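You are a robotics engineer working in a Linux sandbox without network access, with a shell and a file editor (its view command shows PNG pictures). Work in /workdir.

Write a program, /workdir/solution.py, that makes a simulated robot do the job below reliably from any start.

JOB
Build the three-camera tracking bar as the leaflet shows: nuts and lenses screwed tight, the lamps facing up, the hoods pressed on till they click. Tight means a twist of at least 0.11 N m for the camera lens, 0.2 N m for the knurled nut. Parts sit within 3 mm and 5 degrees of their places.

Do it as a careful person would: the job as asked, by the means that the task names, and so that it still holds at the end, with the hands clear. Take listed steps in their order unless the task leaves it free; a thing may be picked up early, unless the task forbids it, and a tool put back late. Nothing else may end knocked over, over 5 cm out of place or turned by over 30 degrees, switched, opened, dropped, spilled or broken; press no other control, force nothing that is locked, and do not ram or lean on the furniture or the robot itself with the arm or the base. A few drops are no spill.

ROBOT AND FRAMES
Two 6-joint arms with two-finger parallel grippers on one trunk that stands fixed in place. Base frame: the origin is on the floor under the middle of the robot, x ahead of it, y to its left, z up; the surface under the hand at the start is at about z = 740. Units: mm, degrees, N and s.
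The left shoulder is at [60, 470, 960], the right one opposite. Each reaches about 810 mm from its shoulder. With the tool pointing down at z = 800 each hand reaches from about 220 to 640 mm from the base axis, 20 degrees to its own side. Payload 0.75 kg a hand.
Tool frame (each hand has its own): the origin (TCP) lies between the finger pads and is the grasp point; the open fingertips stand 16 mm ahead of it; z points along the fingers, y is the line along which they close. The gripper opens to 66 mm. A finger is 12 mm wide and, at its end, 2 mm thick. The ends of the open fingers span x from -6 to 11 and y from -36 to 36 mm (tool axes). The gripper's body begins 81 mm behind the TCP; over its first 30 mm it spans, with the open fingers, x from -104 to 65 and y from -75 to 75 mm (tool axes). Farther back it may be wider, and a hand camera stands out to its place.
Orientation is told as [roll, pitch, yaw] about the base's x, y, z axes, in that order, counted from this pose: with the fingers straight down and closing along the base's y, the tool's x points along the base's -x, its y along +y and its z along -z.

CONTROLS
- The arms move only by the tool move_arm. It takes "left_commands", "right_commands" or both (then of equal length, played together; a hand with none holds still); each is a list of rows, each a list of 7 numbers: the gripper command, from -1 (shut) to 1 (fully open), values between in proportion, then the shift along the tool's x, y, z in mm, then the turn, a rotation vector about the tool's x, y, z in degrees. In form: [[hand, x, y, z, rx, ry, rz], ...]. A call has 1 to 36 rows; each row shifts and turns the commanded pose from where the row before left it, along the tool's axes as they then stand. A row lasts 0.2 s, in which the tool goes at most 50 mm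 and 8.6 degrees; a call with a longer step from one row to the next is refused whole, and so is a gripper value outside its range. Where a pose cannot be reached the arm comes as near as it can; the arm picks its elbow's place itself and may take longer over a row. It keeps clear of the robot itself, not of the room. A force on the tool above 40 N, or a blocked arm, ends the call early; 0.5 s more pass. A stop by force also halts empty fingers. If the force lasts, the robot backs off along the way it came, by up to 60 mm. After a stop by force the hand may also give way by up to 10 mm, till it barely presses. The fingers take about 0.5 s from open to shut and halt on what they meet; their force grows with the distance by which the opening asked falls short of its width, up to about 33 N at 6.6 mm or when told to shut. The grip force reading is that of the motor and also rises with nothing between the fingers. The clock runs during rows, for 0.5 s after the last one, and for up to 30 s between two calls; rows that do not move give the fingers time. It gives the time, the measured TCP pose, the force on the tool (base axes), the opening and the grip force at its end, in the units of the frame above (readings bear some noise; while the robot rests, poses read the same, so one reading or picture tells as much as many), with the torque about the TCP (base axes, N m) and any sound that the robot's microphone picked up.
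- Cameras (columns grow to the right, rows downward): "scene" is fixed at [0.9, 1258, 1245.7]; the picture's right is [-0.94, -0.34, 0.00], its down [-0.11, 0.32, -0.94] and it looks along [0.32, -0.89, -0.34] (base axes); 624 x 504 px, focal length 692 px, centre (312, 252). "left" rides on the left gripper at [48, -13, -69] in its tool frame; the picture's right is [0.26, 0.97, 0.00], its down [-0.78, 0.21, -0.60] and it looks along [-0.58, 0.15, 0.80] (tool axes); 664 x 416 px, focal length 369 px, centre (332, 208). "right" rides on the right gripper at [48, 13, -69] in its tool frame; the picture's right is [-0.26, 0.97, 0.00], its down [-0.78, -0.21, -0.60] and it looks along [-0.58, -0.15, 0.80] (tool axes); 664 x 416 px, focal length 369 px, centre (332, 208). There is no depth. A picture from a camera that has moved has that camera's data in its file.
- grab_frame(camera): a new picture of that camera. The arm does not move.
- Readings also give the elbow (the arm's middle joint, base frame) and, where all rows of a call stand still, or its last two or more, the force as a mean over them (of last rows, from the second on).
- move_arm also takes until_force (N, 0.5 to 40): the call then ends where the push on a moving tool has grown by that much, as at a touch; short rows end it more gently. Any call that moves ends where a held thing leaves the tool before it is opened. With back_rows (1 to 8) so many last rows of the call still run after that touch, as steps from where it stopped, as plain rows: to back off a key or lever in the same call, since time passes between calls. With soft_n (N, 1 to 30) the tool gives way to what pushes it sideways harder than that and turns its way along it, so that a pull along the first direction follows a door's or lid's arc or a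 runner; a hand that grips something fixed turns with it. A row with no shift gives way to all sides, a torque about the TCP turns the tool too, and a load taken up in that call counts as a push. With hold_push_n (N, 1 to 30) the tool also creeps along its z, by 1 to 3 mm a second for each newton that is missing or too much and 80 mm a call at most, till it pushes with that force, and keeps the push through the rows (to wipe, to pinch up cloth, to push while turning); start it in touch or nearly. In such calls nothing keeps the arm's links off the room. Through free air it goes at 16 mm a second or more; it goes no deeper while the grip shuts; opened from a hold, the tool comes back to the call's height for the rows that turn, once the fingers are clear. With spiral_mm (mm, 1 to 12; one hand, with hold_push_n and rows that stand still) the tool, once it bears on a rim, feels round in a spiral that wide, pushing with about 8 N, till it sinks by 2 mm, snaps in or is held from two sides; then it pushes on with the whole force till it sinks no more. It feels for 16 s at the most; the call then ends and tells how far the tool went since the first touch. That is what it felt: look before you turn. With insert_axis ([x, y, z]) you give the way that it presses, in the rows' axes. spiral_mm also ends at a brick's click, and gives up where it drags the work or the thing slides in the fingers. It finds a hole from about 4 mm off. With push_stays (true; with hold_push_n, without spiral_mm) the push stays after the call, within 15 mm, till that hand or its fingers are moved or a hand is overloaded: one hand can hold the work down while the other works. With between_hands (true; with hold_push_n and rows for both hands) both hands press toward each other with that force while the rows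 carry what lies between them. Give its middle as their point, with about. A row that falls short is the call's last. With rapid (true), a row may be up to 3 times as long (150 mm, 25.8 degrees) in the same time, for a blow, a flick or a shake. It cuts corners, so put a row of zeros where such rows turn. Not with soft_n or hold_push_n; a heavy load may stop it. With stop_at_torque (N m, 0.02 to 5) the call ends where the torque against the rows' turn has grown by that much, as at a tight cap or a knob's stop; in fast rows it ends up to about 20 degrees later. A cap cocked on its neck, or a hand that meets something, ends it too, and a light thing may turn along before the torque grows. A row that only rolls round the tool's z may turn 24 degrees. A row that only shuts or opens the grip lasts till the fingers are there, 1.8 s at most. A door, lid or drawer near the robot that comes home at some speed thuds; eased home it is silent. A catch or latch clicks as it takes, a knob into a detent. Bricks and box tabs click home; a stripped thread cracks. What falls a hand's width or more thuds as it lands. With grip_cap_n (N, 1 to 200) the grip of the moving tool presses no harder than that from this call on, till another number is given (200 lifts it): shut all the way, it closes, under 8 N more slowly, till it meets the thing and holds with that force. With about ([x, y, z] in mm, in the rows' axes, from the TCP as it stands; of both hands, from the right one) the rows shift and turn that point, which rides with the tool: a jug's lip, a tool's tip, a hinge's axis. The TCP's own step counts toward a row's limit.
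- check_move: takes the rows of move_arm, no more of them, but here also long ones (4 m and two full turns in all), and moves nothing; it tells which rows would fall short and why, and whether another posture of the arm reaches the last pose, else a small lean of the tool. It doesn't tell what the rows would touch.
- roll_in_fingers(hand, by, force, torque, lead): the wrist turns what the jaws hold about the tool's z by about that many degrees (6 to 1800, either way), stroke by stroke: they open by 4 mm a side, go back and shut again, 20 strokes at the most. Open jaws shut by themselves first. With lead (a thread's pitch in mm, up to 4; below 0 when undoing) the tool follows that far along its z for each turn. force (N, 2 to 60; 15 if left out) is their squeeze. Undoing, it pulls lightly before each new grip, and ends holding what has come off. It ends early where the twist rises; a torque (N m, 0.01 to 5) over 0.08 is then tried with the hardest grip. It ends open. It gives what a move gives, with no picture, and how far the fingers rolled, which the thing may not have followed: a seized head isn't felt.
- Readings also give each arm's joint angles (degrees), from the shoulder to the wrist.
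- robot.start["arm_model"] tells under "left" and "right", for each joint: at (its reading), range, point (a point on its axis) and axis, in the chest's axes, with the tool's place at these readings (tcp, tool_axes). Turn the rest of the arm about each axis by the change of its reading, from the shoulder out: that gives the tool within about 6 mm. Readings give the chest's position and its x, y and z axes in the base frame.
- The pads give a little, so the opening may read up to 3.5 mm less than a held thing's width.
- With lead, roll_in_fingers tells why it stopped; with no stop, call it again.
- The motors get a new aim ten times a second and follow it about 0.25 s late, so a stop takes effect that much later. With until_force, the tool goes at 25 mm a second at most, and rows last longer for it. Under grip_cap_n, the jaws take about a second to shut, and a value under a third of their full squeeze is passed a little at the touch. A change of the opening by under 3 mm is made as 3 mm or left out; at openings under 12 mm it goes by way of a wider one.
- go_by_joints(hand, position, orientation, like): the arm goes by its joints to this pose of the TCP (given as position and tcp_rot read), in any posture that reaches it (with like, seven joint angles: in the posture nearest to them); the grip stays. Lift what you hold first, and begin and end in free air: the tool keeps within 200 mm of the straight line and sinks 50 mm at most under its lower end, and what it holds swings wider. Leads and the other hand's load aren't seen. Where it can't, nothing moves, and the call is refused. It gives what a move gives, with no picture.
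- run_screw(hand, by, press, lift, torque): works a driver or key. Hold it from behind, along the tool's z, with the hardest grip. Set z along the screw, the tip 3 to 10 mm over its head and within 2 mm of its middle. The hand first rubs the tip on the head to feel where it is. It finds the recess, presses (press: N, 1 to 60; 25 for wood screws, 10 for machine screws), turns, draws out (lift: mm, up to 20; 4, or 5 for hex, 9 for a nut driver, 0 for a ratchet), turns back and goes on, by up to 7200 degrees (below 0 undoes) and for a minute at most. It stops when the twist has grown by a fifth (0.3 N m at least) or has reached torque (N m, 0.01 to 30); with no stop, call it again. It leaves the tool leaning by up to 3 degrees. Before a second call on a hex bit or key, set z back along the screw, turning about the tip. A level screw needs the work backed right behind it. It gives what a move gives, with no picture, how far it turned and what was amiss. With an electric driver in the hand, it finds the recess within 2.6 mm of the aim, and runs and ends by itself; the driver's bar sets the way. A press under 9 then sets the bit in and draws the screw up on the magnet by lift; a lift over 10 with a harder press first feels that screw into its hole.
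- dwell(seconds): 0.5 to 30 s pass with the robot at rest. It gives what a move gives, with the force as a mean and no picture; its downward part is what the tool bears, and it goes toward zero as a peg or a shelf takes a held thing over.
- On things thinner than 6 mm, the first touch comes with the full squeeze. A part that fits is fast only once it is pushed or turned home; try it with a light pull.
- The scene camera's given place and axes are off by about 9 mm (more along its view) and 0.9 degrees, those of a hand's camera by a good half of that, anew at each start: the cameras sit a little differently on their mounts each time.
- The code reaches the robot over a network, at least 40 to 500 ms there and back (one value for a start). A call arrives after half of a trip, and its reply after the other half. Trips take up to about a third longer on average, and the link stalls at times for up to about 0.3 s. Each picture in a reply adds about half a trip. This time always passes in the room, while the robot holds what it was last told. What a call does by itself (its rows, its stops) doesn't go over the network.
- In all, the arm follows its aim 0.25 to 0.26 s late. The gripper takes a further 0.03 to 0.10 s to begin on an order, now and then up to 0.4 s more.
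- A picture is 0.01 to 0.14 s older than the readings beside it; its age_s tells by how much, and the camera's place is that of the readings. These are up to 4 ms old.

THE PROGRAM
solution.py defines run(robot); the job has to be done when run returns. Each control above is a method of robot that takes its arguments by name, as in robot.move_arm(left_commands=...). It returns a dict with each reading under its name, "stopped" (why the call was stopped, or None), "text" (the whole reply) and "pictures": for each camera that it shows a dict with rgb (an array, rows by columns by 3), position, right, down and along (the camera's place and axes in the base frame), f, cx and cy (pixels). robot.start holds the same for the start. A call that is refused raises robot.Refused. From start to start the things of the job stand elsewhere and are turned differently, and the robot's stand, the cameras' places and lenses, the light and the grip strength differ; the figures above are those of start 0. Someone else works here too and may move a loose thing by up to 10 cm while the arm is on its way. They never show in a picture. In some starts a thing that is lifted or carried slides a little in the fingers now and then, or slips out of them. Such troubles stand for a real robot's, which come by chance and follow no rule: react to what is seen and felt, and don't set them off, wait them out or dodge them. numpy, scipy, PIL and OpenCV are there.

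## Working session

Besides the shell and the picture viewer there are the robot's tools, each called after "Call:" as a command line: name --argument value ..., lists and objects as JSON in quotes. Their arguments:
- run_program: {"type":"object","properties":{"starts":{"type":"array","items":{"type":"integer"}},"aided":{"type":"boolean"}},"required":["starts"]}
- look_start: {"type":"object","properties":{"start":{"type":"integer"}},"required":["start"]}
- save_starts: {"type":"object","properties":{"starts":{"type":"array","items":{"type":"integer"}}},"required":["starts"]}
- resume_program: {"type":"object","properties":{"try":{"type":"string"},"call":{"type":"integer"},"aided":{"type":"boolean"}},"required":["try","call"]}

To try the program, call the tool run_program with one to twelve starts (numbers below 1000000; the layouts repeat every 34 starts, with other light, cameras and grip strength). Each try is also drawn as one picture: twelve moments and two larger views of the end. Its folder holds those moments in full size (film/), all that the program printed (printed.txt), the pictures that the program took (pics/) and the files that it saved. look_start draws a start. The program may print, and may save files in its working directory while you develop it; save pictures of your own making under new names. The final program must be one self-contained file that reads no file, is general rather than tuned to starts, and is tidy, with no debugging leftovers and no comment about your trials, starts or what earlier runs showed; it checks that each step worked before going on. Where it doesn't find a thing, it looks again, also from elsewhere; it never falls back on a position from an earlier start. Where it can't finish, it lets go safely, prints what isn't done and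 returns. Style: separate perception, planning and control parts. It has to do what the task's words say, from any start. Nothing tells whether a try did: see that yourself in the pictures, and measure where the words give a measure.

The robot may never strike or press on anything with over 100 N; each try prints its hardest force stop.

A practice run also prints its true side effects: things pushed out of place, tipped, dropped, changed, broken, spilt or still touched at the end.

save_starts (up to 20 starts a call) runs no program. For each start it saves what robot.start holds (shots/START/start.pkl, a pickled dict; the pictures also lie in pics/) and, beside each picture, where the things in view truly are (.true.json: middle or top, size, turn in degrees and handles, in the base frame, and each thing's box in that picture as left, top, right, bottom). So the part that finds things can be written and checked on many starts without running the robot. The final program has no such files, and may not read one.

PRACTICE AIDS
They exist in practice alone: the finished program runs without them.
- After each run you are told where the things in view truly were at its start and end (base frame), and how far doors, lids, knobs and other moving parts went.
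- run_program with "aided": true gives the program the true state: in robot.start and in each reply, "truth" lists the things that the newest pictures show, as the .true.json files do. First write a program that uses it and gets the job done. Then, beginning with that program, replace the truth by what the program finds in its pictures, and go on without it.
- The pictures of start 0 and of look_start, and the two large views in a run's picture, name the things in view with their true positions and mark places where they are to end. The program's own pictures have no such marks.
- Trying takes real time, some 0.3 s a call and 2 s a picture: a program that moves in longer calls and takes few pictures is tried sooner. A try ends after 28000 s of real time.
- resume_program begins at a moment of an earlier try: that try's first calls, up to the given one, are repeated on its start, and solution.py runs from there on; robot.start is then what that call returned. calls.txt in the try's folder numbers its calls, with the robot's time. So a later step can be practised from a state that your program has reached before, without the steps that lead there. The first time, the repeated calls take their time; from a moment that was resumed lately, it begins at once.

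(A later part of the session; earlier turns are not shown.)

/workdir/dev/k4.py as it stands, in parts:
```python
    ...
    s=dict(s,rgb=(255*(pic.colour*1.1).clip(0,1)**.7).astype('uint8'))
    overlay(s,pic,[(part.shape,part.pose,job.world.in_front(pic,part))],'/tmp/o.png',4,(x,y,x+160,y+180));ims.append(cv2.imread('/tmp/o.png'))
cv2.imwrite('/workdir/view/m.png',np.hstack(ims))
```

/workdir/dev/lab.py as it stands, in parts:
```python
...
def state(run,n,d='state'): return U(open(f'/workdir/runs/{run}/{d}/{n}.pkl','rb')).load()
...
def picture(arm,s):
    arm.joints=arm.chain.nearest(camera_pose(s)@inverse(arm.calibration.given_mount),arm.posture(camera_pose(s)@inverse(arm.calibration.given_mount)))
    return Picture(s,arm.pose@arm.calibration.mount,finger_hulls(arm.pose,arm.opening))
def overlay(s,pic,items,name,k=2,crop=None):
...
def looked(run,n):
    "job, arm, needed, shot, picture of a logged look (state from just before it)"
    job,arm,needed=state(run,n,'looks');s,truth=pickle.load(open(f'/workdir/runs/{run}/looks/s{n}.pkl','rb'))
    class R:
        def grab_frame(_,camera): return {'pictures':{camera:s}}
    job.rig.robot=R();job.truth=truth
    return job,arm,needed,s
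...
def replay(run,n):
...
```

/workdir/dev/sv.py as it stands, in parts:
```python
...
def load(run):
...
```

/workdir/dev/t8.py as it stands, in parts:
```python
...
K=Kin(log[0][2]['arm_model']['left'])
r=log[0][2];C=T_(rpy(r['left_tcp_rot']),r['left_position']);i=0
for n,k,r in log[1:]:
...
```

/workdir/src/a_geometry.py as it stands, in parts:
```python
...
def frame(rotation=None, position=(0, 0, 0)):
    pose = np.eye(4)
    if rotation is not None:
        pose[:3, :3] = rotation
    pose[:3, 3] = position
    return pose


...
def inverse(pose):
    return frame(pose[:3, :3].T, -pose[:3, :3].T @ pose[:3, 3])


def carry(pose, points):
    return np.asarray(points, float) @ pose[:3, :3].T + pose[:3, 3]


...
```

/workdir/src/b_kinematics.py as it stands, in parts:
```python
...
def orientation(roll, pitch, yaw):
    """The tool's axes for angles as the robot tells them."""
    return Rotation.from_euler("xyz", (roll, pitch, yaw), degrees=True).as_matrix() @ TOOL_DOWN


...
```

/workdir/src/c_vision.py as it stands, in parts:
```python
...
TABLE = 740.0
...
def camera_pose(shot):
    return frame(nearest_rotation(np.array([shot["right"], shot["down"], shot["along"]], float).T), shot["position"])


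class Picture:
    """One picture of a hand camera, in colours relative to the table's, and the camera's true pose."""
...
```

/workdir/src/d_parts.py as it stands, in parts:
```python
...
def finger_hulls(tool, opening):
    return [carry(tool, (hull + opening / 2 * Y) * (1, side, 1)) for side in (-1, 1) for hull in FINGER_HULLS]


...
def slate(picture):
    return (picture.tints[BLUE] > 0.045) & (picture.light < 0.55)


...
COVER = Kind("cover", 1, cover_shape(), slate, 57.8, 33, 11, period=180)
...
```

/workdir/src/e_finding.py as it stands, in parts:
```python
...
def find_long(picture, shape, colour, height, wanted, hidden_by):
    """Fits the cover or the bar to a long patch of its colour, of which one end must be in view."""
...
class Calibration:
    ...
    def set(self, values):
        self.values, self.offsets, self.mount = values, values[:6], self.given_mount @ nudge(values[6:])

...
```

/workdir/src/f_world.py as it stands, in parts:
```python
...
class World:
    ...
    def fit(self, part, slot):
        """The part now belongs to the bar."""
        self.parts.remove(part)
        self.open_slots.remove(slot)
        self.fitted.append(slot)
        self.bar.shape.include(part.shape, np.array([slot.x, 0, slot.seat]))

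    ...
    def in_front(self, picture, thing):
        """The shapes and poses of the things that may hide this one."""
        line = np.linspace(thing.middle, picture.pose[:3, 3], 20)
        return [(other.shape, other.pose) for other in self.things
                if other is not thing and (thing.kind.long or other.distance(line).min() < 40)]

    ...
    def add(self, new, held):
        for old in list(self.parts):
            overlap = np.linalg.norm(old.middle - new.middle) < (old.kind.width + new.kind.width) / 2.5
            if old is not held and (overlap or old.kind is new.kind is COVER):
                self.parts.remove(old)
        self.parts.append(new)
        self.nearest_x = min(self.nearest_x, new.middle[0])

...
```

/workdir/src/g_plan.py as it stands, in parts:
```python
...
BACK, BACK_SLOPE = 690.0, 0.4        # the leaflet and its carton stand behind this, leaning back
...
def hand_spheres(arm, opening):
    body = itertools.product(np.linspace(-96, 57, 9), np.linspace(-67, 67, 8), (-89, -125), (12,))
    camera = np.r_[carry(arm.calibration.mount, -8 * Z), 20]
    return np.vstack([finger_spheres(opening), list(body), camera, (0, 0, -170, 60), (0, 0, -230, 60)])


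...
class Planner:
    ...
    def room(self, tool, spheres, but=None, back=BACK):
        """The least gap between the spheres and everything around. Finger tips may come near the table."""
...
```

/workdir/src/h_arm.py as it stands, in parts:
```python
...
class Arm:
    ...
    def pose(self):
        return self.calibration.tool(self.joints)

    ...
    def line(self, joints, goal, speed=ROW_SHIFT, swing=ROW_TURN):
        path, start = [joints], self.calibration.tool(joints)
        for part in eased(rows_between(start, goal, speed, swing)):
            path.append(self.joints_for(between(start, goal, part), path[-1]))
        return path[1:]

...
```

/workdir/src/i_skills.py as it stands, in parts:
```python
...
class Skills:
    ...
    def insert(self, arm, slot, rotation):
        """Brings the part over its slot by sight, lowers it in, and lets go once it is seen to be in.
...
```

```bash
cd /workdir/dev && cat > k10.py <<'E'
from lab import *
ims=[]
for a in sys.argv[1:]:
    run,n=a.split(':');job,arm,needed,s,err,fits=replay(run,int(n))
    pic=Picture(s,arm.pose@arm.calibration.mount,finger_hulls(arm.pose,arm.opening))
    s=dict(s,rgb=(255*(pic.colour*.8).clip(0,1)**.7).astype('uint8'))
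    overlay(s,pic,[(t.shape,t.pose,job.world.in_front(pic,t)) for t in job.world.things],'/tmp/o.png',1);ims.append(cv2.imread('/tmp/o.png'))
    print(n,err,[(t.kind.name,round(t.fit.support,2),int(t.fit.count),round(t.fit.share,2)) for t in job.world.things if t.fit])
if len(ims)%2: ims.append(ims[0]*0)
cv2.imwrite('/workdir/view/m.png',np.vstack([np.hstack(ims[i:i+2]) for i in range(0,len(ims),2)]))
E
grep -n "look" ../runs/034_start67/out.txt | cut -c1-30 | tr '\n' ' '; python k10.py 034_start67:25 034_start67:49 034_start67:166 034_start67:188
```

```text
11:    look 25 l  16:    look 28 r  20:    look 31 l  23:    look 33 l  26:    look 36 r  29:    look 38 r  31:    look 40 r  33:    look 43 l  35:    look 46 r  37:    look 49 l  40:    look 52 r  43:    look 55 l lens s0.80 [4 47:    look 65 l lens s1.00 [4 49:    look 71 l  52:    look 73 l camera s0.93  56:    look 82 l camera s0.92  58:    look 88 l  61:    look 91 r chassis s0.90 65:    look 101 r  68:    look 104 l chassis s0.9 72:    look 116 l  75:    look 118 l camera s0.94 79:    look 124 l camera s0.93 81:    look 130 l  84:    look 133 r camera s0.91 88:    look 142 r chassis s0.8 91:    look 145 r chassis s0.8 96:    look 153 r chassis s0.9 98:    look 157 r chassis s0.8 103:    look 160 l camera s0.8 107:    look 166 l chassis s0. 110:    look 172 l chassis s0. 123:    look 184 l chassis s0. 125:    look 188 l chassis s0. 25 None [('lens', 0.99, 101, np.float64(0.83))]
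49 None [('lens', 0.95, 105, np.float64(0.8))]
166 None [('chassis', 0.87, 307, np.float64(0.39)), ('cover', 0.91, 31, np.float64(0.11)), ('camera', 0.99, 78, np.float64(0.8))]
188 None [('chassis', 0.88, 381, np.float64(0.48)), ('cover', 0.85, 58, np.float64(0.19)), ('camera', 1.0, 85, np.float64(0.89))]
```

View /workdir/view/m.png

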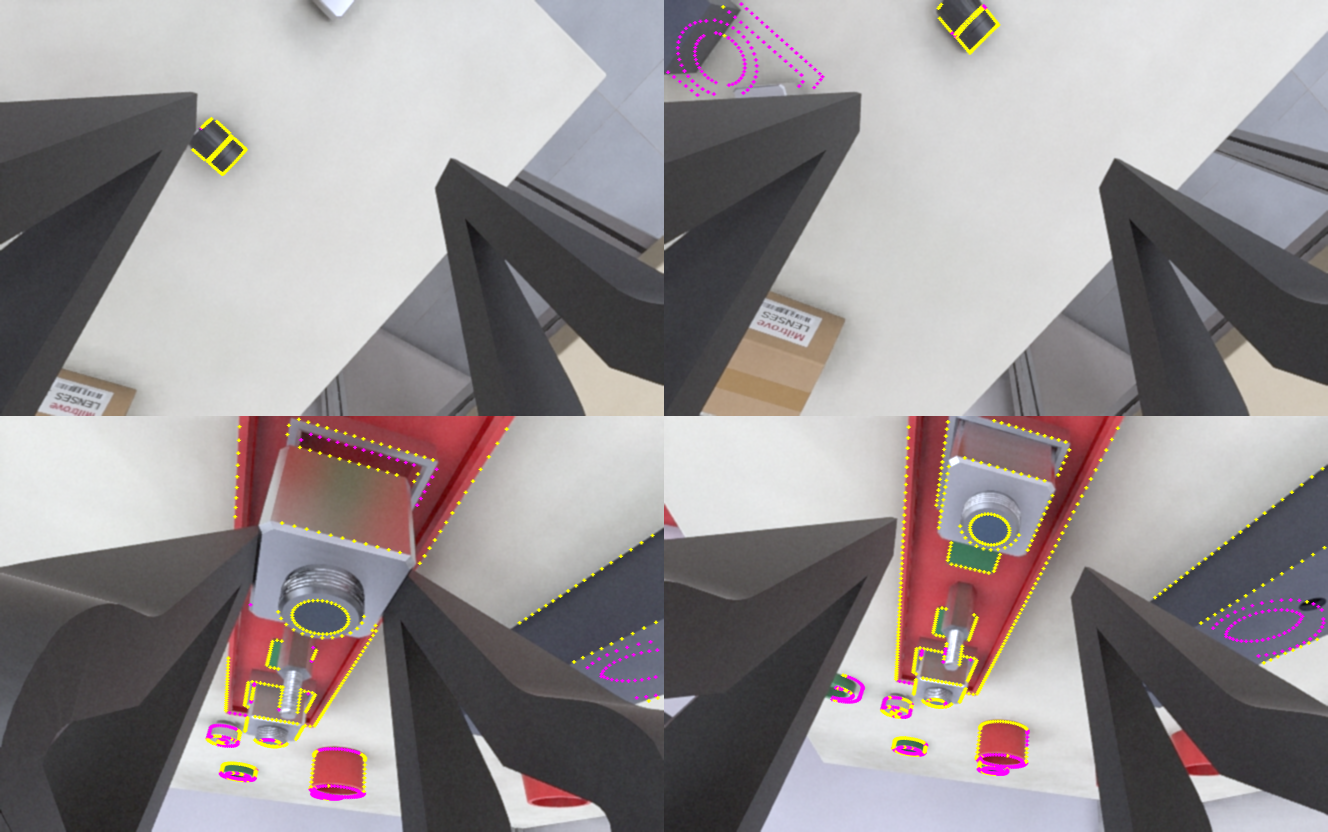

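```bash
cd /workdir/dev && python - <<'E'
from lab import *
j=state('034_start67',22)
fs=sorted(glob.glob('../runs/034_start67/looks/s*.pkl'),key=lambda f:int(f.split('/s')[-1][:-4]))[:4]
ims=[]
for f in fs:
    s,t=pickle.load(open(f,'rb'));arm=j.rig.arms[0];pic=picture(arm,s)
    fit=find_long(pic,COVER.shape,slate,22,pic.free,[(j.world.bar.shape,j.world.bar.pose)])
    print(f,fit and (fit.pose[:3,3],fit.support,fit.count,fit.share))
    rgb=(255*(pic.colour*.8).clip(0,1)**.7).astype('uint8');rgb[slate(pic)&pic.free,2]=160
    overlay(dict(s,rgb=rgb),pic,[(COVER.shape,fit.pose,[])] if fit else [],'/tmp/o.png',1);ims.append(cv2.imread('/tmp/o.png'))
cv2.imwrite('/workdir/view/m.png',np.vstack([np.hstack(ims[i:i+2]) for i in range(0,len(ims),2)]))
E
```

```text
../runs/034_start67/looks/s3.pkl (array([598.7,  91.6, 738.9]), 0.9368951939198745, np.float64(246.09429140276785), np.float64(0.6034188034188034))
../runs/034_start67/looks/s5.pkl (array([590.9,  31.5, 738.6]), 0.9173570384794453, np.float64(344.31792980067917), np.float64(0.6751700680272109))
../runs/034_start67/looks/s7.pkl (array([592.5,  31.5, 739.1]), 0.9329811267165077, np.float64(301.1070510238007), np.float64(0.608843537414966))
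../runs/034_start67/looks/s9.pkl (array([581.7, -28.7, 738.9]), 0.9286966300486151, np.float64(228.61641237004238), np.float64(0.5665529010238908))
```

View /workdir/view/m.png

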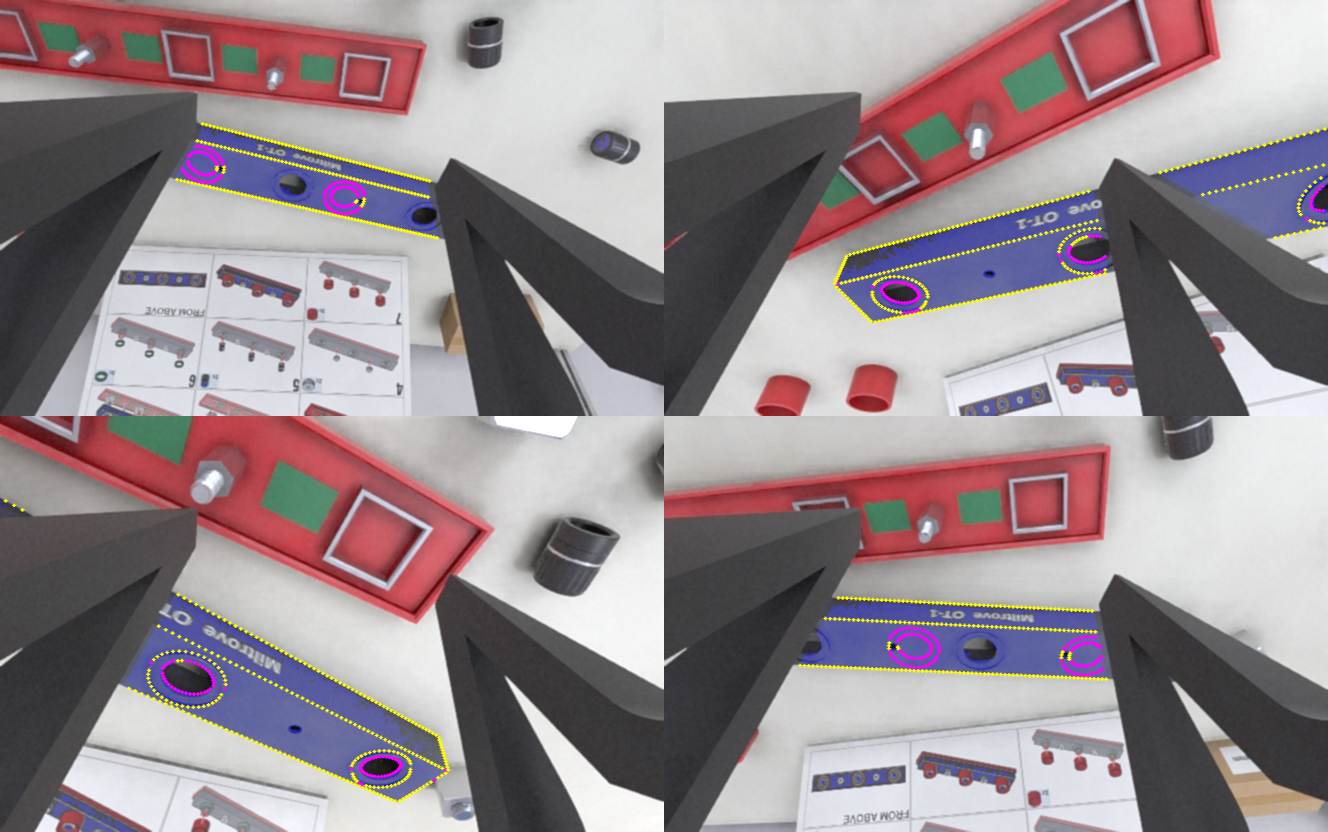

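```bash
cd /workdir/runs && for s in 34 39 45 48; do for n in $(grep "!! .*held thing left" 034_start$s/out.txt | awk '{print $2}'); do echo "--- $s call $n"; grep -B6 "!! $n " 034_start$s/out.txt | grep "MOVE" | cut -c1-150; awk -v n=$n '$1>=n-2 && $1<=n' 034_start$s/joints.txt | sed 's/q \[.*\] p/p/' | cut -c1-160; grep -A1 "!! $n " 034_start$s/out.txt | cut -c1-150; done; done; grep -i "drop\|slip\|fell\|tipped" 034_start*/printed.txt | cut -c1-200 | head
```

```text
--- 34 call 311
  MOVE left nut [299.3  28.3 749. ] lean 0 twist 0 yaw -57 -> ('slot', 80.0) [423.5 184.3 799.5] yaw -0
309 l make.take.close                  n5 p [300.4  30.9 758.5] F [-1.7  2.3  2.9] o 25.2
310 l make.make.glide                  n7 p [300.   32.4 784.4] F [ 5.  -8.2 -5.5] o 25.2
311 l make.insert.go                   n16 p [406.6 152.  829.5] F [ 2.1 -0.8 -0.5] o 0.0
      !! 311 [] stopped in row 12 (left hand): the held thing left the tool; the commanded pose is now the measured 
  SETBACK <run_path>.Setback: stopped in row 12 (left hand): the held thing left the tool; the commanded pose is now the measured one
--- 34 call 1050
  MOVE right nut [261.8  18.1 751.9] lean 0 twist 0 yaw -64 -> down [262.3  20.  753.5] yaw 60
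1048 r make.take.close                  n5 p [263.5  15.6 759.8] F [2.5 4.5 1.1] o 25.2
1049 r make.make.glide                  n7 p [263.   14.3 783.7] F [ 2.4  4.2 -5.3] o 25.2
1050 r put_down.travel.go               n29 p [263.1  15.2 810.8] F [2.8 6.3 0.9] o 0.0
      !! 1050 [] stopped in row 6 (right hand): the held thing left the tool; the commanded pose is now the measured 
  SETBACK <run_path>.Setback: stopped in row 6 (right hand): the held thing left the tool; the commanded pose is now the measured one
--- 39 call 417
415 l screw.grip_upright.close         n5 p [439.6 118.7 804.1] F [ 1.2 -1.8  0.7] o 25.6
416 l screw.press.ease_to              n5 p [439.6 118.7 803.9] F [ 0.7 -2.   6.9] o 25.6
417 l fasten.screw.roll_to             n21 p [425.7 123.6 801. ] F [-1.4  1.4  2.1] o 0.0
      !! 417 [] stopped in row 9 (left hand): the held thing left the tool; the commanded pose is now the measured o
      stroke -29 stop True twist -0.11 [85.  10.4 62.2] F [-1.4  1.4  2.1] 0.0
--- 39 call 620
  MOVE left lens [299.4 287.3 754.7] lean 0 twist 0 yaw 0 -> down [298.9  20.  753.6] yaw -80
618 l take.sink.ease_to                n3 p [304.4 287.5 764.7] F [-1.9  2.5  3.9] o 42.0
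619 l make.take.close                  n5 p [304.2 287.3 764.4] F [-2.5  2.1  4.5] o 26.6
620 l make.make.glide                  n7 p [306.4 286.5 796. ] F [1.4 0.2 0.7] o 0.0
      !! 620 [] stopped in row 7 (left hand): the held thing left the tool; the commanded pose is now the measured o
  SETBACK <run_path>.Setback: stopped in row 7 (left hand): the held thing left the tool; the commanded pose is now the measured one
--- 39 call 938
936 l screw.grip_upright.close         n5 p [441.9  45.5 809.3] F [ 5.2 -5.8  3.5] o 26.7
937 l screw.press.ease_to              n5 p [441.4  45.6 809.1] F [-0.4 -0.2  5.9] o 26.7
938 l fasten.screw.roll_to             n21 p [457.8  49.6 811.3] F [ 2.4  0.6 -1.6] o 0.0
      !! 938 [] stopped in row 19 (left hand): the held thing left the tool; the commanded pose is now the measured 
      stroke 133 stop True twist -0.02 [  6.1 -19.2  72.2] F [ 2.4  0.6 -1.6] 0.0
--- 45 call 165
  MOVE right cover [522.1 -39.9 756.3] lean 30 twist 0 yaw -269 -> ('slot', 0) [416.   45.9 768. ] yaw 89
163 l make.insert.go                   n15 p [357.8 187.  897.6] F [-4.8  6.5  0.5] o 49.1
165 r make.insert.go                   n12 p [521.6 -39.3 859.2] F [4.3 4.2 1.2] o 0.0
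      !! 165 [] stopped in row 5 (right hand): the held thing left the tool; the commanded pose is now the measured 
  SETBACK <run_path>.Setback: stopped in row 5 (right hand): the held thing left the tool; the commanded pose is now the measured one
--- 48 call 37
  MOVE right camera [475.6 -13.3 758.2] lean 20 twist 0 yaw 10 -> down [ 362.  -300.   758.5] yaw 0
35 r make.take.settle                 n4 p [478.3 -13.5 774.2] F [-0.1  0.1 -5.6] o 49.0
36 r make.take.close                  n5 p [479.8 -13.4 775.7] F [ 2.4  5.2 -1.3] o 33.0
37 r make.make.glide                  n7 p [481.  -12.7 806.8] F [4.6 5.7 0. ] o 0.0
      !! 37 [] stopped in row 7 (right hand): the held thing left the tool; the commanded pose is now the measured 
  SETBACK <run_path>.Setback: stopped in row 7 (right hand): the held thing left the tool; the commanded pose is now the measured one
034_start34/printed.txt:While getting the left hand clear: the nut has slipped out of the fingers.
034_start39/printed.txt:While getting the left hand clear: the lens has slipped out of the fingers.
034_start45/printed.txt:While getting the right hand clear: the cover has slipped out of the fingers.
034_start48/printed.txt:While getting the right hand clear: the camera has slipped out of the fingers.
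```

```bash
cd /workdir/runs && for x in 34:311 39:620 45:165 48:37; do s=${x%:*}; n=${x#*:}; echo "--- $x"; grep -A28 "!! $n " 034_start$s/out.txt | grep -v "^    look [0-9]* . $\|^==" | cut -c1-170 | head -9; done
```

```text
--- 34:311
      !! 311 [] stopped in row 12 (left hand): the held thing left the tool; the commanded pose is now the measured 
  SETBACK <run_path>.Setback: stopped in row 12 (left hand): the held thing left the tool; the commanded pose is now the measured one
    + new nut s0.00 [ 262.3 -164.1  753.1] y-7.9 t90.0 |T [267.0, -164.0, 754.0] y-96.0 t90
  MOVE right nut [ 262.3 -164.1  753.1] lean 10 twist 0 yaw -188 -> down [262.3  20.  753.5] yaw -260
    look 320 r nut s0.83 [ 270.1 -163.8  754.3] y173.5 t90.1 |T [267.0, -164.0, 754.0] y-96.0 t90
  SETBACK <run_path>.Setback: the nut lies otherwise than planned for
  MOVE right nut [ 270.1 -163.8  754.3] lean 0 twist -40 yaw -226 -> drag [ 256.  -184.5  754.3] yaw -226
    look 322 r nut s0.82 [ 270.1 -165.   755.1] y172.8 t90.1 |T [267.0, -164.0, 754.0] y-96.0 t90
      settle 3 calls [-0.6 -0.6 -0.5]
--- 39:620
      !! 620 [] stopped in row 7 (left hand): the held thing left the tool; the commanded pose is now the measured o
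  SETBACK <run_path>.Setback: stopped in row 7 (left hand): the held thing left the tool; the commanded pose is now the measured one
    + new lens s0.00 [331.1 281.5 753.1] y-148.8 t90.0 |T [337.0, 280.0, 754.0] y-59.0 t90
  MOVE left lens [331.1 281.5 753.1] lean 0 twist 0 yaw 31 -> down [298.9  20.  753.6] yaw -80
    look 624 l lens s0.81 [332.7 279.9 754.6] y-148.8 t89.9 |T [337.0, 280.0, 754.0] y-59.0 t90
      settle 0 calls [-0.8 -0.6 -1.1]
      sink True [237.7 109.4  24.5] [238.1 110.   20.6] F [-3.4  0.9  3.5]
    taken open 26.4 off [1.  0.3 2.5] F [-2.2  0.1  3.9]
    look 630 l lens s0.96 [298.1  23.5 774.1] y100.0 t91.3 |T [304.0, 21.0, 773.0] y-171.0 t91
--- 45:165
      !! 165 [] stopped in row 5 (right hand): the held thing left the tool; the commanded pose is now the measured 
  SETBACK <run_path>.Setback: stopped in row 5 (right hand): the held thing left the tool; the commanded pose is now the measured one
    + new cover s0.00 [524.2 -47.4 754.3] y91.7 t0.2 |T [534.0, -48.0, 758.0] y91.0 t0
  MOVE right cover [524.2 -47.4 754.3] lean 30 twist 0 yaw -268 -> ('slot', 0) [416.7  46.6 767.1] yaw 89
    look 170 r cover s0.92 [525.3 -44.4 755.5] y92.0 t0.3 |T [534.0, -48.0, 758.0] y91.0 t0
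      settle 3 calls [-1.   0.6 -1.7]
      sink True [ -90.4 -109.8   27.2] F [ 0.4 -0.4  1.4]
    taken open 57.8 off [0.2 0.8 1.9] F [6.6 3.3 2.5]
    look 178 l chassis s0.96 [416.6  46.6 747. ] y88.7 t0.2 |T [425.0, 45.0, 770.0] y-92.0 t0
--- 48:37
      !! 37 [] stopped in row 7 (right hand): the held thing left the tool; the commanded pose is now the measured 
  SETBACK <run_path>.Setback: stopped in row 7 (right hand): the held thing left the tool; the commanded pose is now the measured one
    + new camera s0.00 [472.4 -11.2 758.7] y11.5 t0.0 |T [476.0, -15.0, 758.0] y-168.0 t0
  MOVE left camera [457.4 208.9 758.6] lean 0 twist 0 yaw -72 -> down [392.  320.  758.5] yaw -20
    look 42 l camera s0.88 [461.6 207.7 760.2] y17.7 t0.1 |T [462.0, 206.0, 758.0] y107.0 t0
      settle 4 calls [ 1.3 -1.8  0.5]
      sink True [240.4  83.2  32.4] F [ 4.3 -2.3 -3.9]
    taken open 33.1 off [-2.3  0.8 -0.9] F [ 4.5 -1.5  0.5]
    look 51 l camera s0.70 [393.7 319.8 785.3] y70.1 t1.1 |T [393.0, 318.0, 787.0] y160.0 t1
```

```bash
cd /workdir/runs && grep -B8 -A12 "passed its limit" 034_start65/out.txt | cut -c1-200; n=$(grep "!! .*passed its" 034_start65/out.txt | awk '{print $2}'); awk -v n=$n '$1>=n-3 && $1<=n+1' 034_start65/joints.txt | cut -c1-220
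```

```text
      close [164.9  -0.1  68.9] -> [163.9   0.8  69.4] 26.5
      press 3 [163.9   0.8  69.4] -> [163.6   0.9  68.8] F [-2.8  0.3  4.9]
      tighten 0.30 idle [0.12 0.16 0.11 0.05 0.05 0.08 0.06 0.05 0.1 ] net [0.2, 0.24, 0.45] [26.5, 26.5, 26.5] [163.8   1.   68.8]
    look 767 l chassis s0.88 [436.9  39.8 747.3] y90.2 t0.7 |T [442.0, 31.0, 770.0] y-91.0 t0 ; lens s0.89 [436.9 200.1 797.4] y-48.2 t0.2 |T [444.0, 191.0, 798.0] y127.0 t0
         rel [160.   -0.3  41.8] tilt 0.6 yaw 0.00 T [160.   -2.6] 41.0
== call 767 t 1568 real 2447 step lens x1 missing []
  MOVE left lens [596.5 397.2 750.5] lean -30 twist 0 yaw -79 -> down [601.8 400.  759.6] yaw 20
    look 770 l lens s0.75 [600.6 399.8 751. ] y-79.3 t90.2 |T [609.0, 386.0, 754.0] y-170.0 t90
      !! 771 [] stopped in row 2 (left hand): the force on the tool passed its limit at 40 N (the readings are from 
  SETBACK <run_path>.Setback: stopped in row 2 (left hand): the force on the tool passed its limit at 40 N (the readings are from after the stop); the commanded pose is now the measured one
== call 771 t 1580 real 2457 step lens x1 missing []
  MOVE left lens [600.6 399.8 751. ] lean -20 twist 0 yaw -79 -> down [601.8 400.  760.8] yaw 20
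    look 773 l lens s0.99 [597.4 399.8 753.5] y-79.5 t90.0 |T [609.0, 386.0, 754.0] y-170.0 t90
      settle 3 calls [ 0.3  0.  -1. ]
      sink True [ 353.3 -163.2   26.2] [ 353.1 -161.4   23.7] F [-15.4   4.8   2.1]
    taken open 26.6 off [-0.8 -1.6  0.5] F [-14.4   4.8   2.6]
    look 782 l lens s1.00 [605.2 398.4 794.2] y19.9 t23.9 |T [614.0, 387.0, 796.0] y-148.0 t24
      press 3 [ 356.3 -159.2    9.5] -> [ 356.4 -159.9    9.1] F [-1.4  1.3  6.9]
    look 788 l 
== call 788 t 1614 real 2494 step lens x1 missing []
  MOVE left lens [591.7 397.  756.6] lean 0 twist 0 yaw -8 -> ('slot', 0.0) [437.4  40.2 800.8] yaw 0
    look 790 l lens s0.88 [587.3 396.4 755.3] y21.7 t0.3 |T [600.0, 385.0, 757.0] y-148.0 t0
769 l take.travel.go                   n39 q [ 19.89  65.37  31.05 -22.64  92.61 -57.02] lead [-0.29  2.39  1.42 -0.51 -0.62  0.78] p [610.3 363.5 819.2] F [-21.7   7.3   9.7] o 52.5
771 l make.make.take                   n15 q [ 19.86  65.52  30.85 -22.63  92.82 -57.17] lead [-2.51  1.17  8.98 -1.18 -7.95  1.87] p [610.  363.9 818.7] F [12.3 -4.4 -0.3] o 42.6
772 l take.travel.go                   n14 q [ 16.15  59.08  46.3  -15.4   80.92 -57.91] lead [-0.3   0.64 -0.84  0.05  0.65 -0.17] p [601.5 379.7 794.1] F [ 8.9 -2.8  0. ] o 52.5
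```

```bash
cd /workdir/dev && python k10.py 034_start65:770 034_start65:773; python - <<'E'
import pickle,glob,json
seen={}
for f in glob.glob('/workdir/runs/034_start65/looks/s*.pkl'):
    for t in pickle.load(open(f,'rb'))[1]:
        if t['name'].split()[-1] not in 'chassis cover camera nut lens ring hood'.split(): seen.setdefault(t['name'],set()).add(str({k:v for k,v in t.items() if k not in('name','box','pixels')})[:200])
for k,v in seen.items(): print(k,list(v)[:3])
E
ls ../runs/034_start65/*.png ../runs/034_start65/*.txt; tail -12 ../runs/034_start65/printed.txt | cut -c1-400
```

```text
770 None [('lens', 0.75, 152, np.float64(1.0))]
773 None [('lens', 0.99, 96, np.float64(1.0))]
../runs/034_start65/calls.txt
../runs/034_start65/film.png
../runs/034_start65/joints.txt
../runs/034_start65/out.txt
../runs/034_start65/printed.txt
Trying anew: the camera is not seen where it should be.
Trying anew: stopped in row 2 (left hand): the force on the tool passed its limit at 40 N (the readings are from after the stop); the commanded pose is now the measured one.
Trying anew: the lens does not rest in its place.
The tracking bar is built.
```

View /workdir/view/m.png

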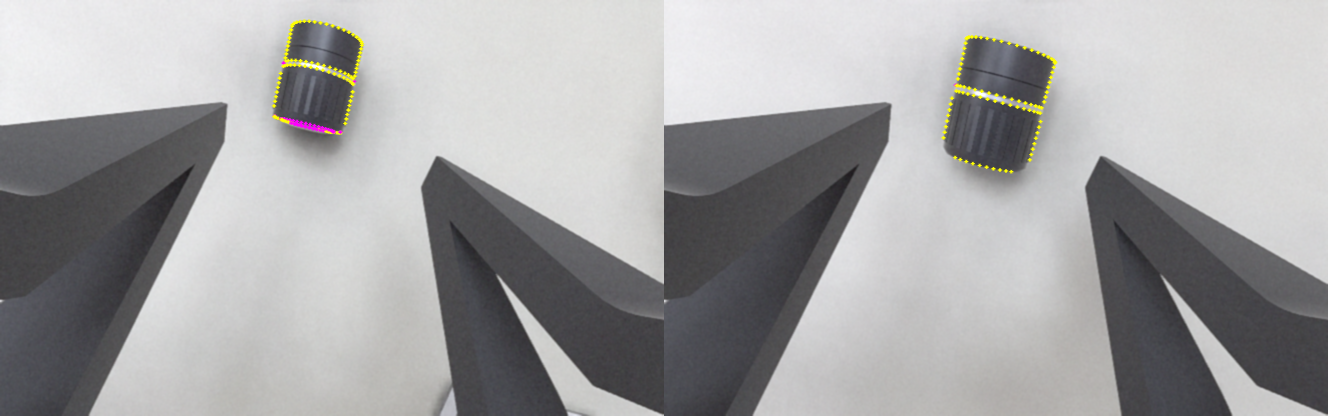

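```bash
cd /workdir && ls runs/034_start65/film | head -20; python - <<'E'
import sys;sys.path.insert(0,'/workdir/dev')
from lab import *
job,arm,needed,s=looked('034_start65',770);P=job.planner
print(arm.pose)
sp=hand_spheres(arm,52.5);pts=carry(arm.pose,sp[:,:3]);h=pts[:,2]-TABLE
g=(BACK+BACK_SLOPE*h-pts[:,0])*.93-sp[:,3];i=g.argmin();print(g[i],pts[i],sp[i],P.room(arm.pose,sp))
E
```

```text
00_0s.png
01_61s.png
02_135s.png
03_215s.png
04_338s.png
05_523s.png
06_800s.png
07_987s.png
08_1220s.png
09_1504s.png
10_1952s.png
11_2345s.png
[[ -0.2   1.   -0.1 610.3]
 [  0.9   0.2   0.5 363.5]
 [  0.5   0.   -0.9 819.2]
 [  0.    0.    0.    1. ]]
23.069751088018535 [698.3 251.3 855. ] [-96.  67. -89.  12.] 23.069751088018535
```

View /workdir/runs/034_start65/film.png

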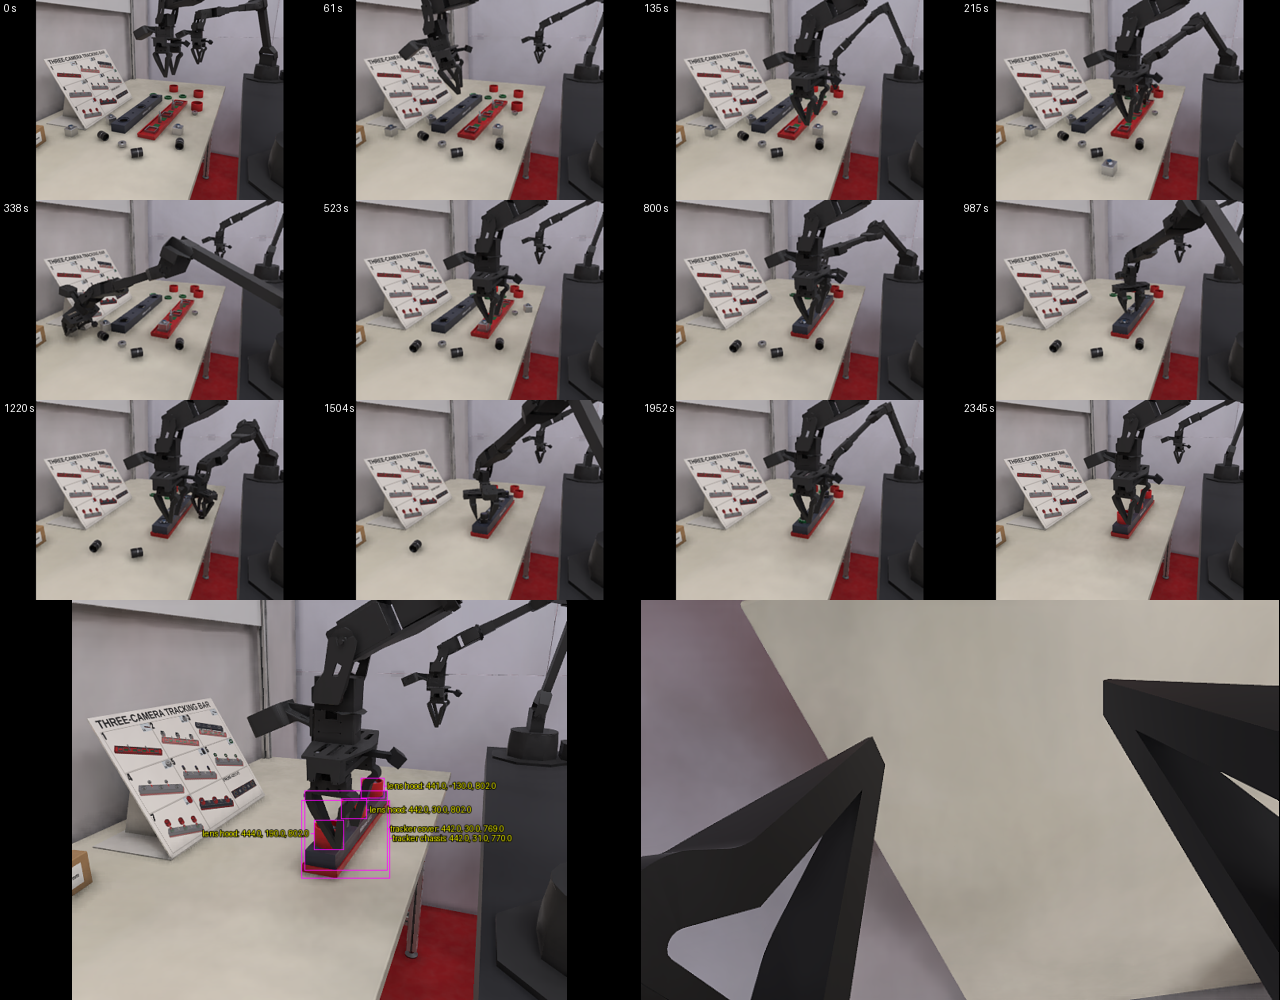

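```bash
cd /workdir/dev && python - <<'E'
from lab import *
st=pickle.load(open('../shots/0/start.pkl','rb'));s=st['pictures']['scene']
cam=camera_pose(s);k=4;im=cv2.resize(s['rgb'][...,::-1],None,fx=k,fy=k,interpolation=cv2.INTER_CUBIC)
im=(255*(im/255.)**.6).astype('uint8')
T=frame(orientation(*st['left_tcp_rot']),st['left_position'])
def px(p):
    q=carry(inverse(cam)@T,p);return tuple(((q[:2]/q[2]*s['f']+(s['cx'],s['cy']))*k).astype(int))
for x in range(-200,101,50):
    cv2.line(im,px((x,0,0)),px((x,0,-250)),(0,255,0));cv2.putText(im,str(x),px((x,0,12)),0,.5,(0,0,255))
for z in range(-250,1,50):
    cv2.line(im,px((-200,0,z)),px((100,0,z)),(0,255,0));cv2.putText(im,str(z),px((104,0,z)),0,.5,(0,0,255))
a=np.array(px((0,0,-110)));cv2.imwrite('../view/m.png',im[max(0,a[1]-430):a[1]+430,a[0]-620:a[0]+420])
E
```

```text
(no output)
```

View /workdir/view/m.png

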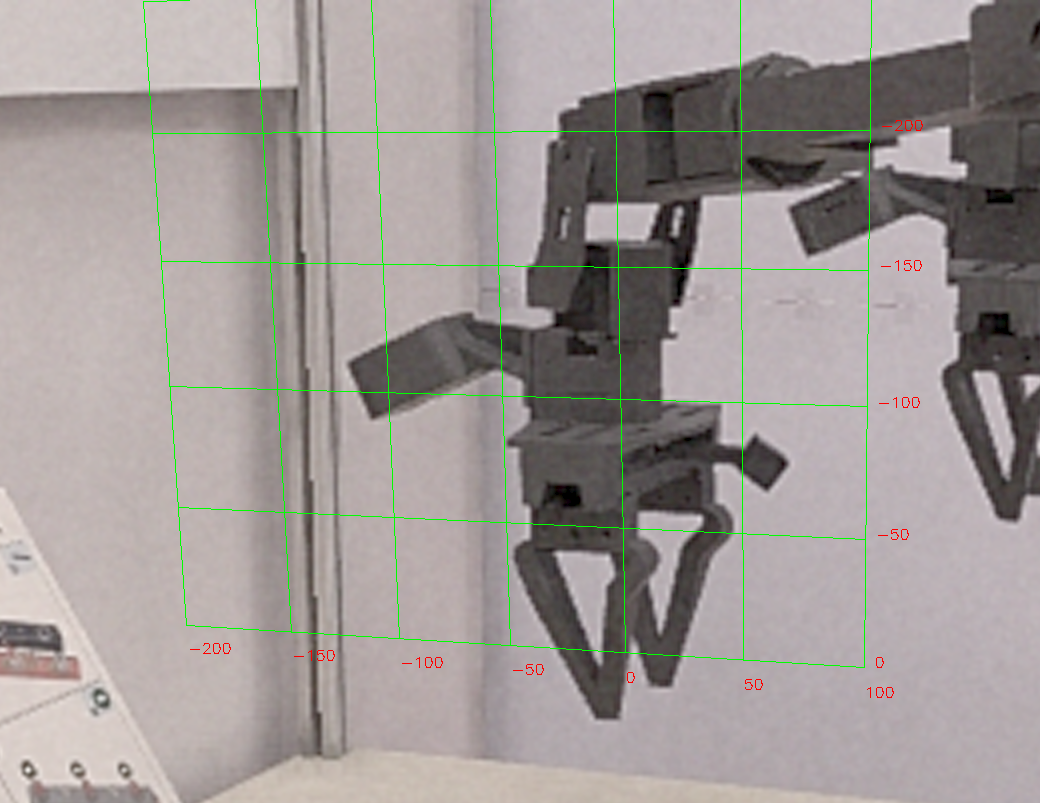

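```bash
cd /workdir/runs && grep -n -B22 -A8 "!! 938 " 034_start39/out.txt | grep -v "settle\|press" | cut -c1-190; echo; grep -h "stroke\|tighten\|FASTEN" 034_start51/out.txt | cut -c1-120 | head -40
```

```text
584-         rel [ 0.2  0.7 44.2] tilt 0.6 yaw -0.00 T [-0.  1.] 44.0 held [ 1.7  0.1 31.8] open 26.4
585-    look 901 l chassis s0.95 [439.9  44.1 747.2] y89.7 t0.1 |T [446.0, 43.0, 770.0] y-91.0 t0 ; lens s0.74 [440.3  44.4 800.4] y-29.7 t0.1 |T [446.0, 43.0, 801.0] y149.0 t0
586-         rel [ 0.3 -0.3 43.7] tilt 0.1 yaw -0.00 T [0. 0.] 44.0
587-== call 901 t 1865 real 2784 step lens x1 missing []
588-  FASTEN lens 0.0
589-    look 903 l chassis s0.94 [439.6  43.8 746.3] y89.8 t1.0 |T [446.0, 43.0, 770.0] y-91.0 t0 ; lens s0.74 [439.6  45.5 800.4] y-29.7 t0.1 |T [446.0, 43.0, 801.0] y149.0 t0
590-         rel [ 1.8 -0.5 44.7] tilt 1.1 yaw 0.00 T [0. 0.] 44.0
592-      close [ 3.6 -3.4 67.4] -> [ 2.3 -3.1 67.1] 27.0
594-      stroke 160 stop False twist 0.11 [ 0.9 -1.6 64.9] F [-0.9 -0.9  7.4] 26.8
596-      close [ 2.  -5.2 72.2] -> [ 0.9 -3.  73.1] 26.7
598-      stroke 160 stop False twist 0.13 [ 0.9 -2.  71.8] F [-4.   3.2  2.6] 26.7
600-      close [ 2.3 -3.2 72.6] -> [ 2.9 -2.8 71.4] 26.7
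602-      stroke 159 stop False twist 0.18 [ 1.1 -0.1 70.1] F [ 0.8 -2.5  3.1] 26.6
604-      close [ 2.5 -4.4 71.5] -> [ 1.9 -3.3 70.5] 26.7
606:      !! 938 [] stopped in row 19 (left hand): the held thing left the tool; the commanded pose is now the measured 
607-      stroke 133 stop True twist -0.02 [  6.1 -19.2  72.2] F [ 2.4  0.6 -1.6] 0.0
609-      close [ 1.1 -2.4 67.8] -> [ 1.3 -2.7 67.8] 26.4
611-      tighten 0.28 idle [0.08 0.09 0.12 0.12 0.09 0.11 0.12 0.11 0.15] net [0.52, 0.31] [26.4, 26.6] [ 1.7 -2.9 67.4]
612-    look 963 l chassis s0.96 [443.   41.8 748.4] y89.5 t0.4 |T [447.0, 42.0, 770.0] y-90.0 t0 ; lens s0.90 [443.9  43.3 797.7] y-29.8 t0.3 |T [447.0, 42.0, 798.0] y148.0 t0
613-         rel [ 1.3 -0.6 39.9] tilt 0.2 yaw -0.00 T [0. 0.] 41.0
614-== call 963 t 1989 real 2985 step lamp ring x3 missing []

  FASTEN nut -80.0
      stroke 160 stop False twist 0.09 [-79.3  -1.4  63.4] F [-1.6 -1.8  2.2] 24.0
      stroke 159 stop False twist 0.16 [-78.8  -2.   66.7] F [-2.8 -3.4  1.9] 26.0
      stroke 160 stop False twist 0.12 [-78.1  -2.4  66.2] F [-0.4  0.2  3.4] 25.2
      stroke 160 stop False twist 0.08 [-80.4  -1.2  65.6] F [-0.7 -0.8  2.2] 26.0
      stroke 159 stop False twist 0.19 [-78.5  -2.2  66.2] F [3.8 3.4 1.8] 25.2
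      stroke 160 stop False twist 0.11 [-79.8  -1.5  64.6] F [0.7 1.9 2.1] 26.0
      stroke 134 stop True twist -0.23 [-81.   -1.4  62.8] F [-1.8 -0.3  0.2] 25.6
      tighten 0.27 idle [0.09 0.1  0.07 0.04 0.1  0.09 0.11 0.05 0.03] net [0.33, 0.21, 0.26, 0.22, 0.2, 0.11, 0.1, 0.23
  FASTEN nut 80.0
      stroke 160 stop False twist 0.18 [78.  -3.9 62.8] F [ 3.8 -3.8  6.6] 24.4
      stroke 160 stop False twist 0.13 [78.3 -3.9 66.4] F [-0.2 -0.1  0.4] 25.6
      stroke 160 stop False twist 0.09 [78.9 -2.4 66.2] F [ 1.5 -1.2  1.7] 26.0
      stroke 160 stop False twist 0.10 [78.1 -4.3 65.2] F [-7.3  8.2 -0.2] 25.2
      stroke 160 stop False twist 0.16 [77.4 -5.6 65.2] F [-6.5  8.2  4.1] 25.2
      stroke 160 stop False twist 0.12 [78.8 -3.  62.6] F [ 8.6 -9.1  5. ] 25.2
      stroke 159 stop False twist 0.11 [76.  -7.9 63.1] F [-2.5  2.6 -0.1] 17.6
  FASTEN nut 80.0
  FASTEN nut 80.0
      stroke -90 stop True twist 0.05 [62.5 11.2 61. ] F [ 2.3 -1.8  2.3] 3.6
      tighten 0.36 idle [-0.03  0.02  0.    0.1   0.05  0.07  0.12  0.14  0.04] net [0.32, 0.15, 0.14, 0.15, 0.36, 0.39,
  FASTEN lens -160.0
      stroke 160 stop False twist 0.09 [-158.2   -0.7   65.6] F [0.8 0.4 8.3] 27.2
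      stroke 160 stop False twist 0.08 [-159.1   -0.1   64. ] F [-0.9 -2.2  8.3] 26.8
      stroke 160 stop False twist 0.13 [-158.6    0.3   68. ] F [4.4 5.6 3.9] 26.4
      stroke -19 stop True twist -0.28 [-160.7    1.1   68. ] F [ 0.2  0.1 -0.4] 26.4
      tighten 0.19 idle [0.09 0.08 0.06 0.15 0.11 0.14 0.1  0.13 0.12] net [0.26, 0.32] [26.4, 26.4] [-160.5    3.1   67
  FASTEN lens 160.0
      stroke 160 stop False twist 0.14 [159.   -2.6  66.3] F [3.1 0.1 6.2] 26.8
      stroke 159 stop False twist 0.19 [159.   -1.4  65.1] F [ 1.8 -0.8  5.4] 27.2
      stroke 160 stop False twist 0.17 [159.1  -1.1  64.2] F [ 2.5 -1.6  5.9] 26.8
      stroke -37 stop True twist -0.16 [158.1   2.1  66.3] F [-1.7  0.7  1. ] 26.4
      tighten 0.30 idle [0.1  0.12 0.11 0.07 0.13 0.1  0.09 0.1  0.11] net [0.25, 0.33, 0.34] [26.8, 26.8, 26.4] [160.4 
  FASTEN lens 0.0
      stroke 159 stop False twist 0.12 [-2.3 -1.1 64.8] F [-3.   3.6  4.7] 26.8
      stroke 159 stop False twist 0.13 [-2.6 -1.7 65.3] F [-0.1 -0.3  5.3] 26.8
      stroke 160 stop False twist 0.17 [-1.9 -0.5 66.6] F [ 1.8 -2.5  3.4] 26.8
      stroke -44 stop True twist -0.25 [-2.4  2.9 68.3] F [-1.   1.6  0.8] 26.4
      tighten 0.21 idle [0.08 0.06 0.11 0.04 0.11 0.08 0.09 0.11 0.06] net [0.21, 0.21, 0.2] [26.4, 26.4, 26.4] [-1.5  1
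  FASTEN hood 160.0
```

```bash
cd /workdir/runs && grep -B7 -A7 "not seen on the bar\|chassis is not seen" 034_start48/out.txt | grep -v "settle\|press" | cut -c1-210; echo ....; grep -B3 -A5 "ring is not seen" 034_start39/out.txt | cut -c1-210
```

```text
         rel [-0.5 -0.4 45. ] tilt 1.7 yaw 0.00 T [-1. -0.] 44.0 held [12.2 -0.5 31.4] open 26.4
    look 831 l chassis s0.94 [431.9 -41.2 745.2] y89.3 t0.6 |T [432.0, -44.0, 770.0] y-91.0 t0 ; lens s0.92 [432.3 -40.7 800.1] y-75.7 t0.3 |T [432.0, -44.0, 801.0] y103.0 t0
         rel [ 0.6 -0.6 45.4] tilt 0.8 yaw 0.00 T [0. 0.] 44.0
== call 831 t 1580 real 2459 step lens x2 missing []
  FASTEN lens 0.0
    look 834 r chassis s0.96 [430.5 -42.1 747.3] y89.0 t0.8 |T [432.0, -44.0, 770.0] y-91.0 t0 ; lens s0.87 [431.4 -42.6 801.9] y-75.8 t0.4 |T [432.0, -44.0, 801.0] y103.0 t0
         rel [-0.6 -1.3 45.1] tilt 1.1 yaw -0.00 T [0. 0.] 44.0
  SETBACK <run_path>.Setback: the lens is not seen on the bar
== call 837 t 1596 real 2475 step lens x2 missing []
  FASTEN lens 0.0
    look 839 r chassis lost ; lens s0.90 [417.6 -46.  801.6] y-75.8 t0.5 |T [418.0, -48.0, 801.0] y105.0 t0
  SETBACK <run_path>.Setback: the chassis is not seen where it should be
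== call 839 t 1604 real 2484 step lens x2 missing ['chassis']
    look 841 r 
== call 841 t 1607 real 2489 step lens x2 missing ['chassis']
    + new chassis s0.96 [414.7 -44.6 747. ] y91.4 t0.1 |T [418.0, -48.0, 770.0] y-89.0 t0
    look 843 r 
== call 843 t 1612 real 2494 step lens x2 missing []
  MOVE left chassis [414.7 -44.6 747. ] lean 0 twist 0.0 yaw -89 -> drag [437. -40. 747.] yaw -90
....
    - gone ring(stale) s0.00 [ 310.5 -234.   745.5] y1.1 t0.0 |T [315.0, -216.0, 745.0] y109.0 t0
    + new ring s0.00 [ 312.4 -215.   745. ] y-3.0 t0.1 |T [315.0, -216.0, 745.0] y109.0 t0
    look 966 r ring(stale) s0.00 [ 310.5 -234.   745.5] y1.1 t0.0 |T [315.0, -216.0, 745.0] y109.0 t0
  SETBACK <run_path>.Setback: the lamp ring is not seen where it should be
== call 966 t 2001 real 2999 step lamp ring x3 missing []
  MOVE right lamp ring [ 312.4 -215.   745. ] lean 0 twist 0 yaw 57 -> down [298.9 -20.  745.1] yaw 60
    look 968 r ring s0.91 [ 312.4 -214.7  744.5] y-3.0 t0.1 |T [315.0, -216.0, 745.0] y109.0 t0
      settle 0 calls [-0.6  0.5 -0.4]
      sink True [-255.1  129.7   24.9] [-256.3  130.    21.2] F [-2.8 -2.6  3. ]
--
  MOVE right lamp ring [ 426.3 -252.3  742.5] lean 20 twist 0 yaw 33 -> ('slot', 0.0) [442.2  42.8 791. ] yaw 45
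    - gone ring(stale) s0.00 [ 426.3 -252.3  742.5] y2.7 t0.1 |T [339.0, -247.0, 745.0] y34.0 t0
    look 1014 r ring(stale) s0.00 [ 426.3 -252.3  742.5] y2.7 t0.1 |T [339.0, -247.0, 745.0] y34.0 t0
  SETBACK <run_path>.Setback: the lamp ring is not seen where it should be
== call 1014 t 2095 real 3132 step lamp ring x2 missing ['lamp ring']
    + new ring s0.00 [ 334.6 -246.4  745. ] y-0.4 t0.0 |T [339.0, -247.0, 745.0] y34.0 t0
    look 1016 r 
== call 1016 t 2100 real 3138 step lamp ring x2 missing []
  MOVE right lamp ring [ 334.6 -246.4  745. ] lean 20 twist 0 yaw 15 -> ('slot', 0.0) [442.2  42.8 791. ] yaw 45
```

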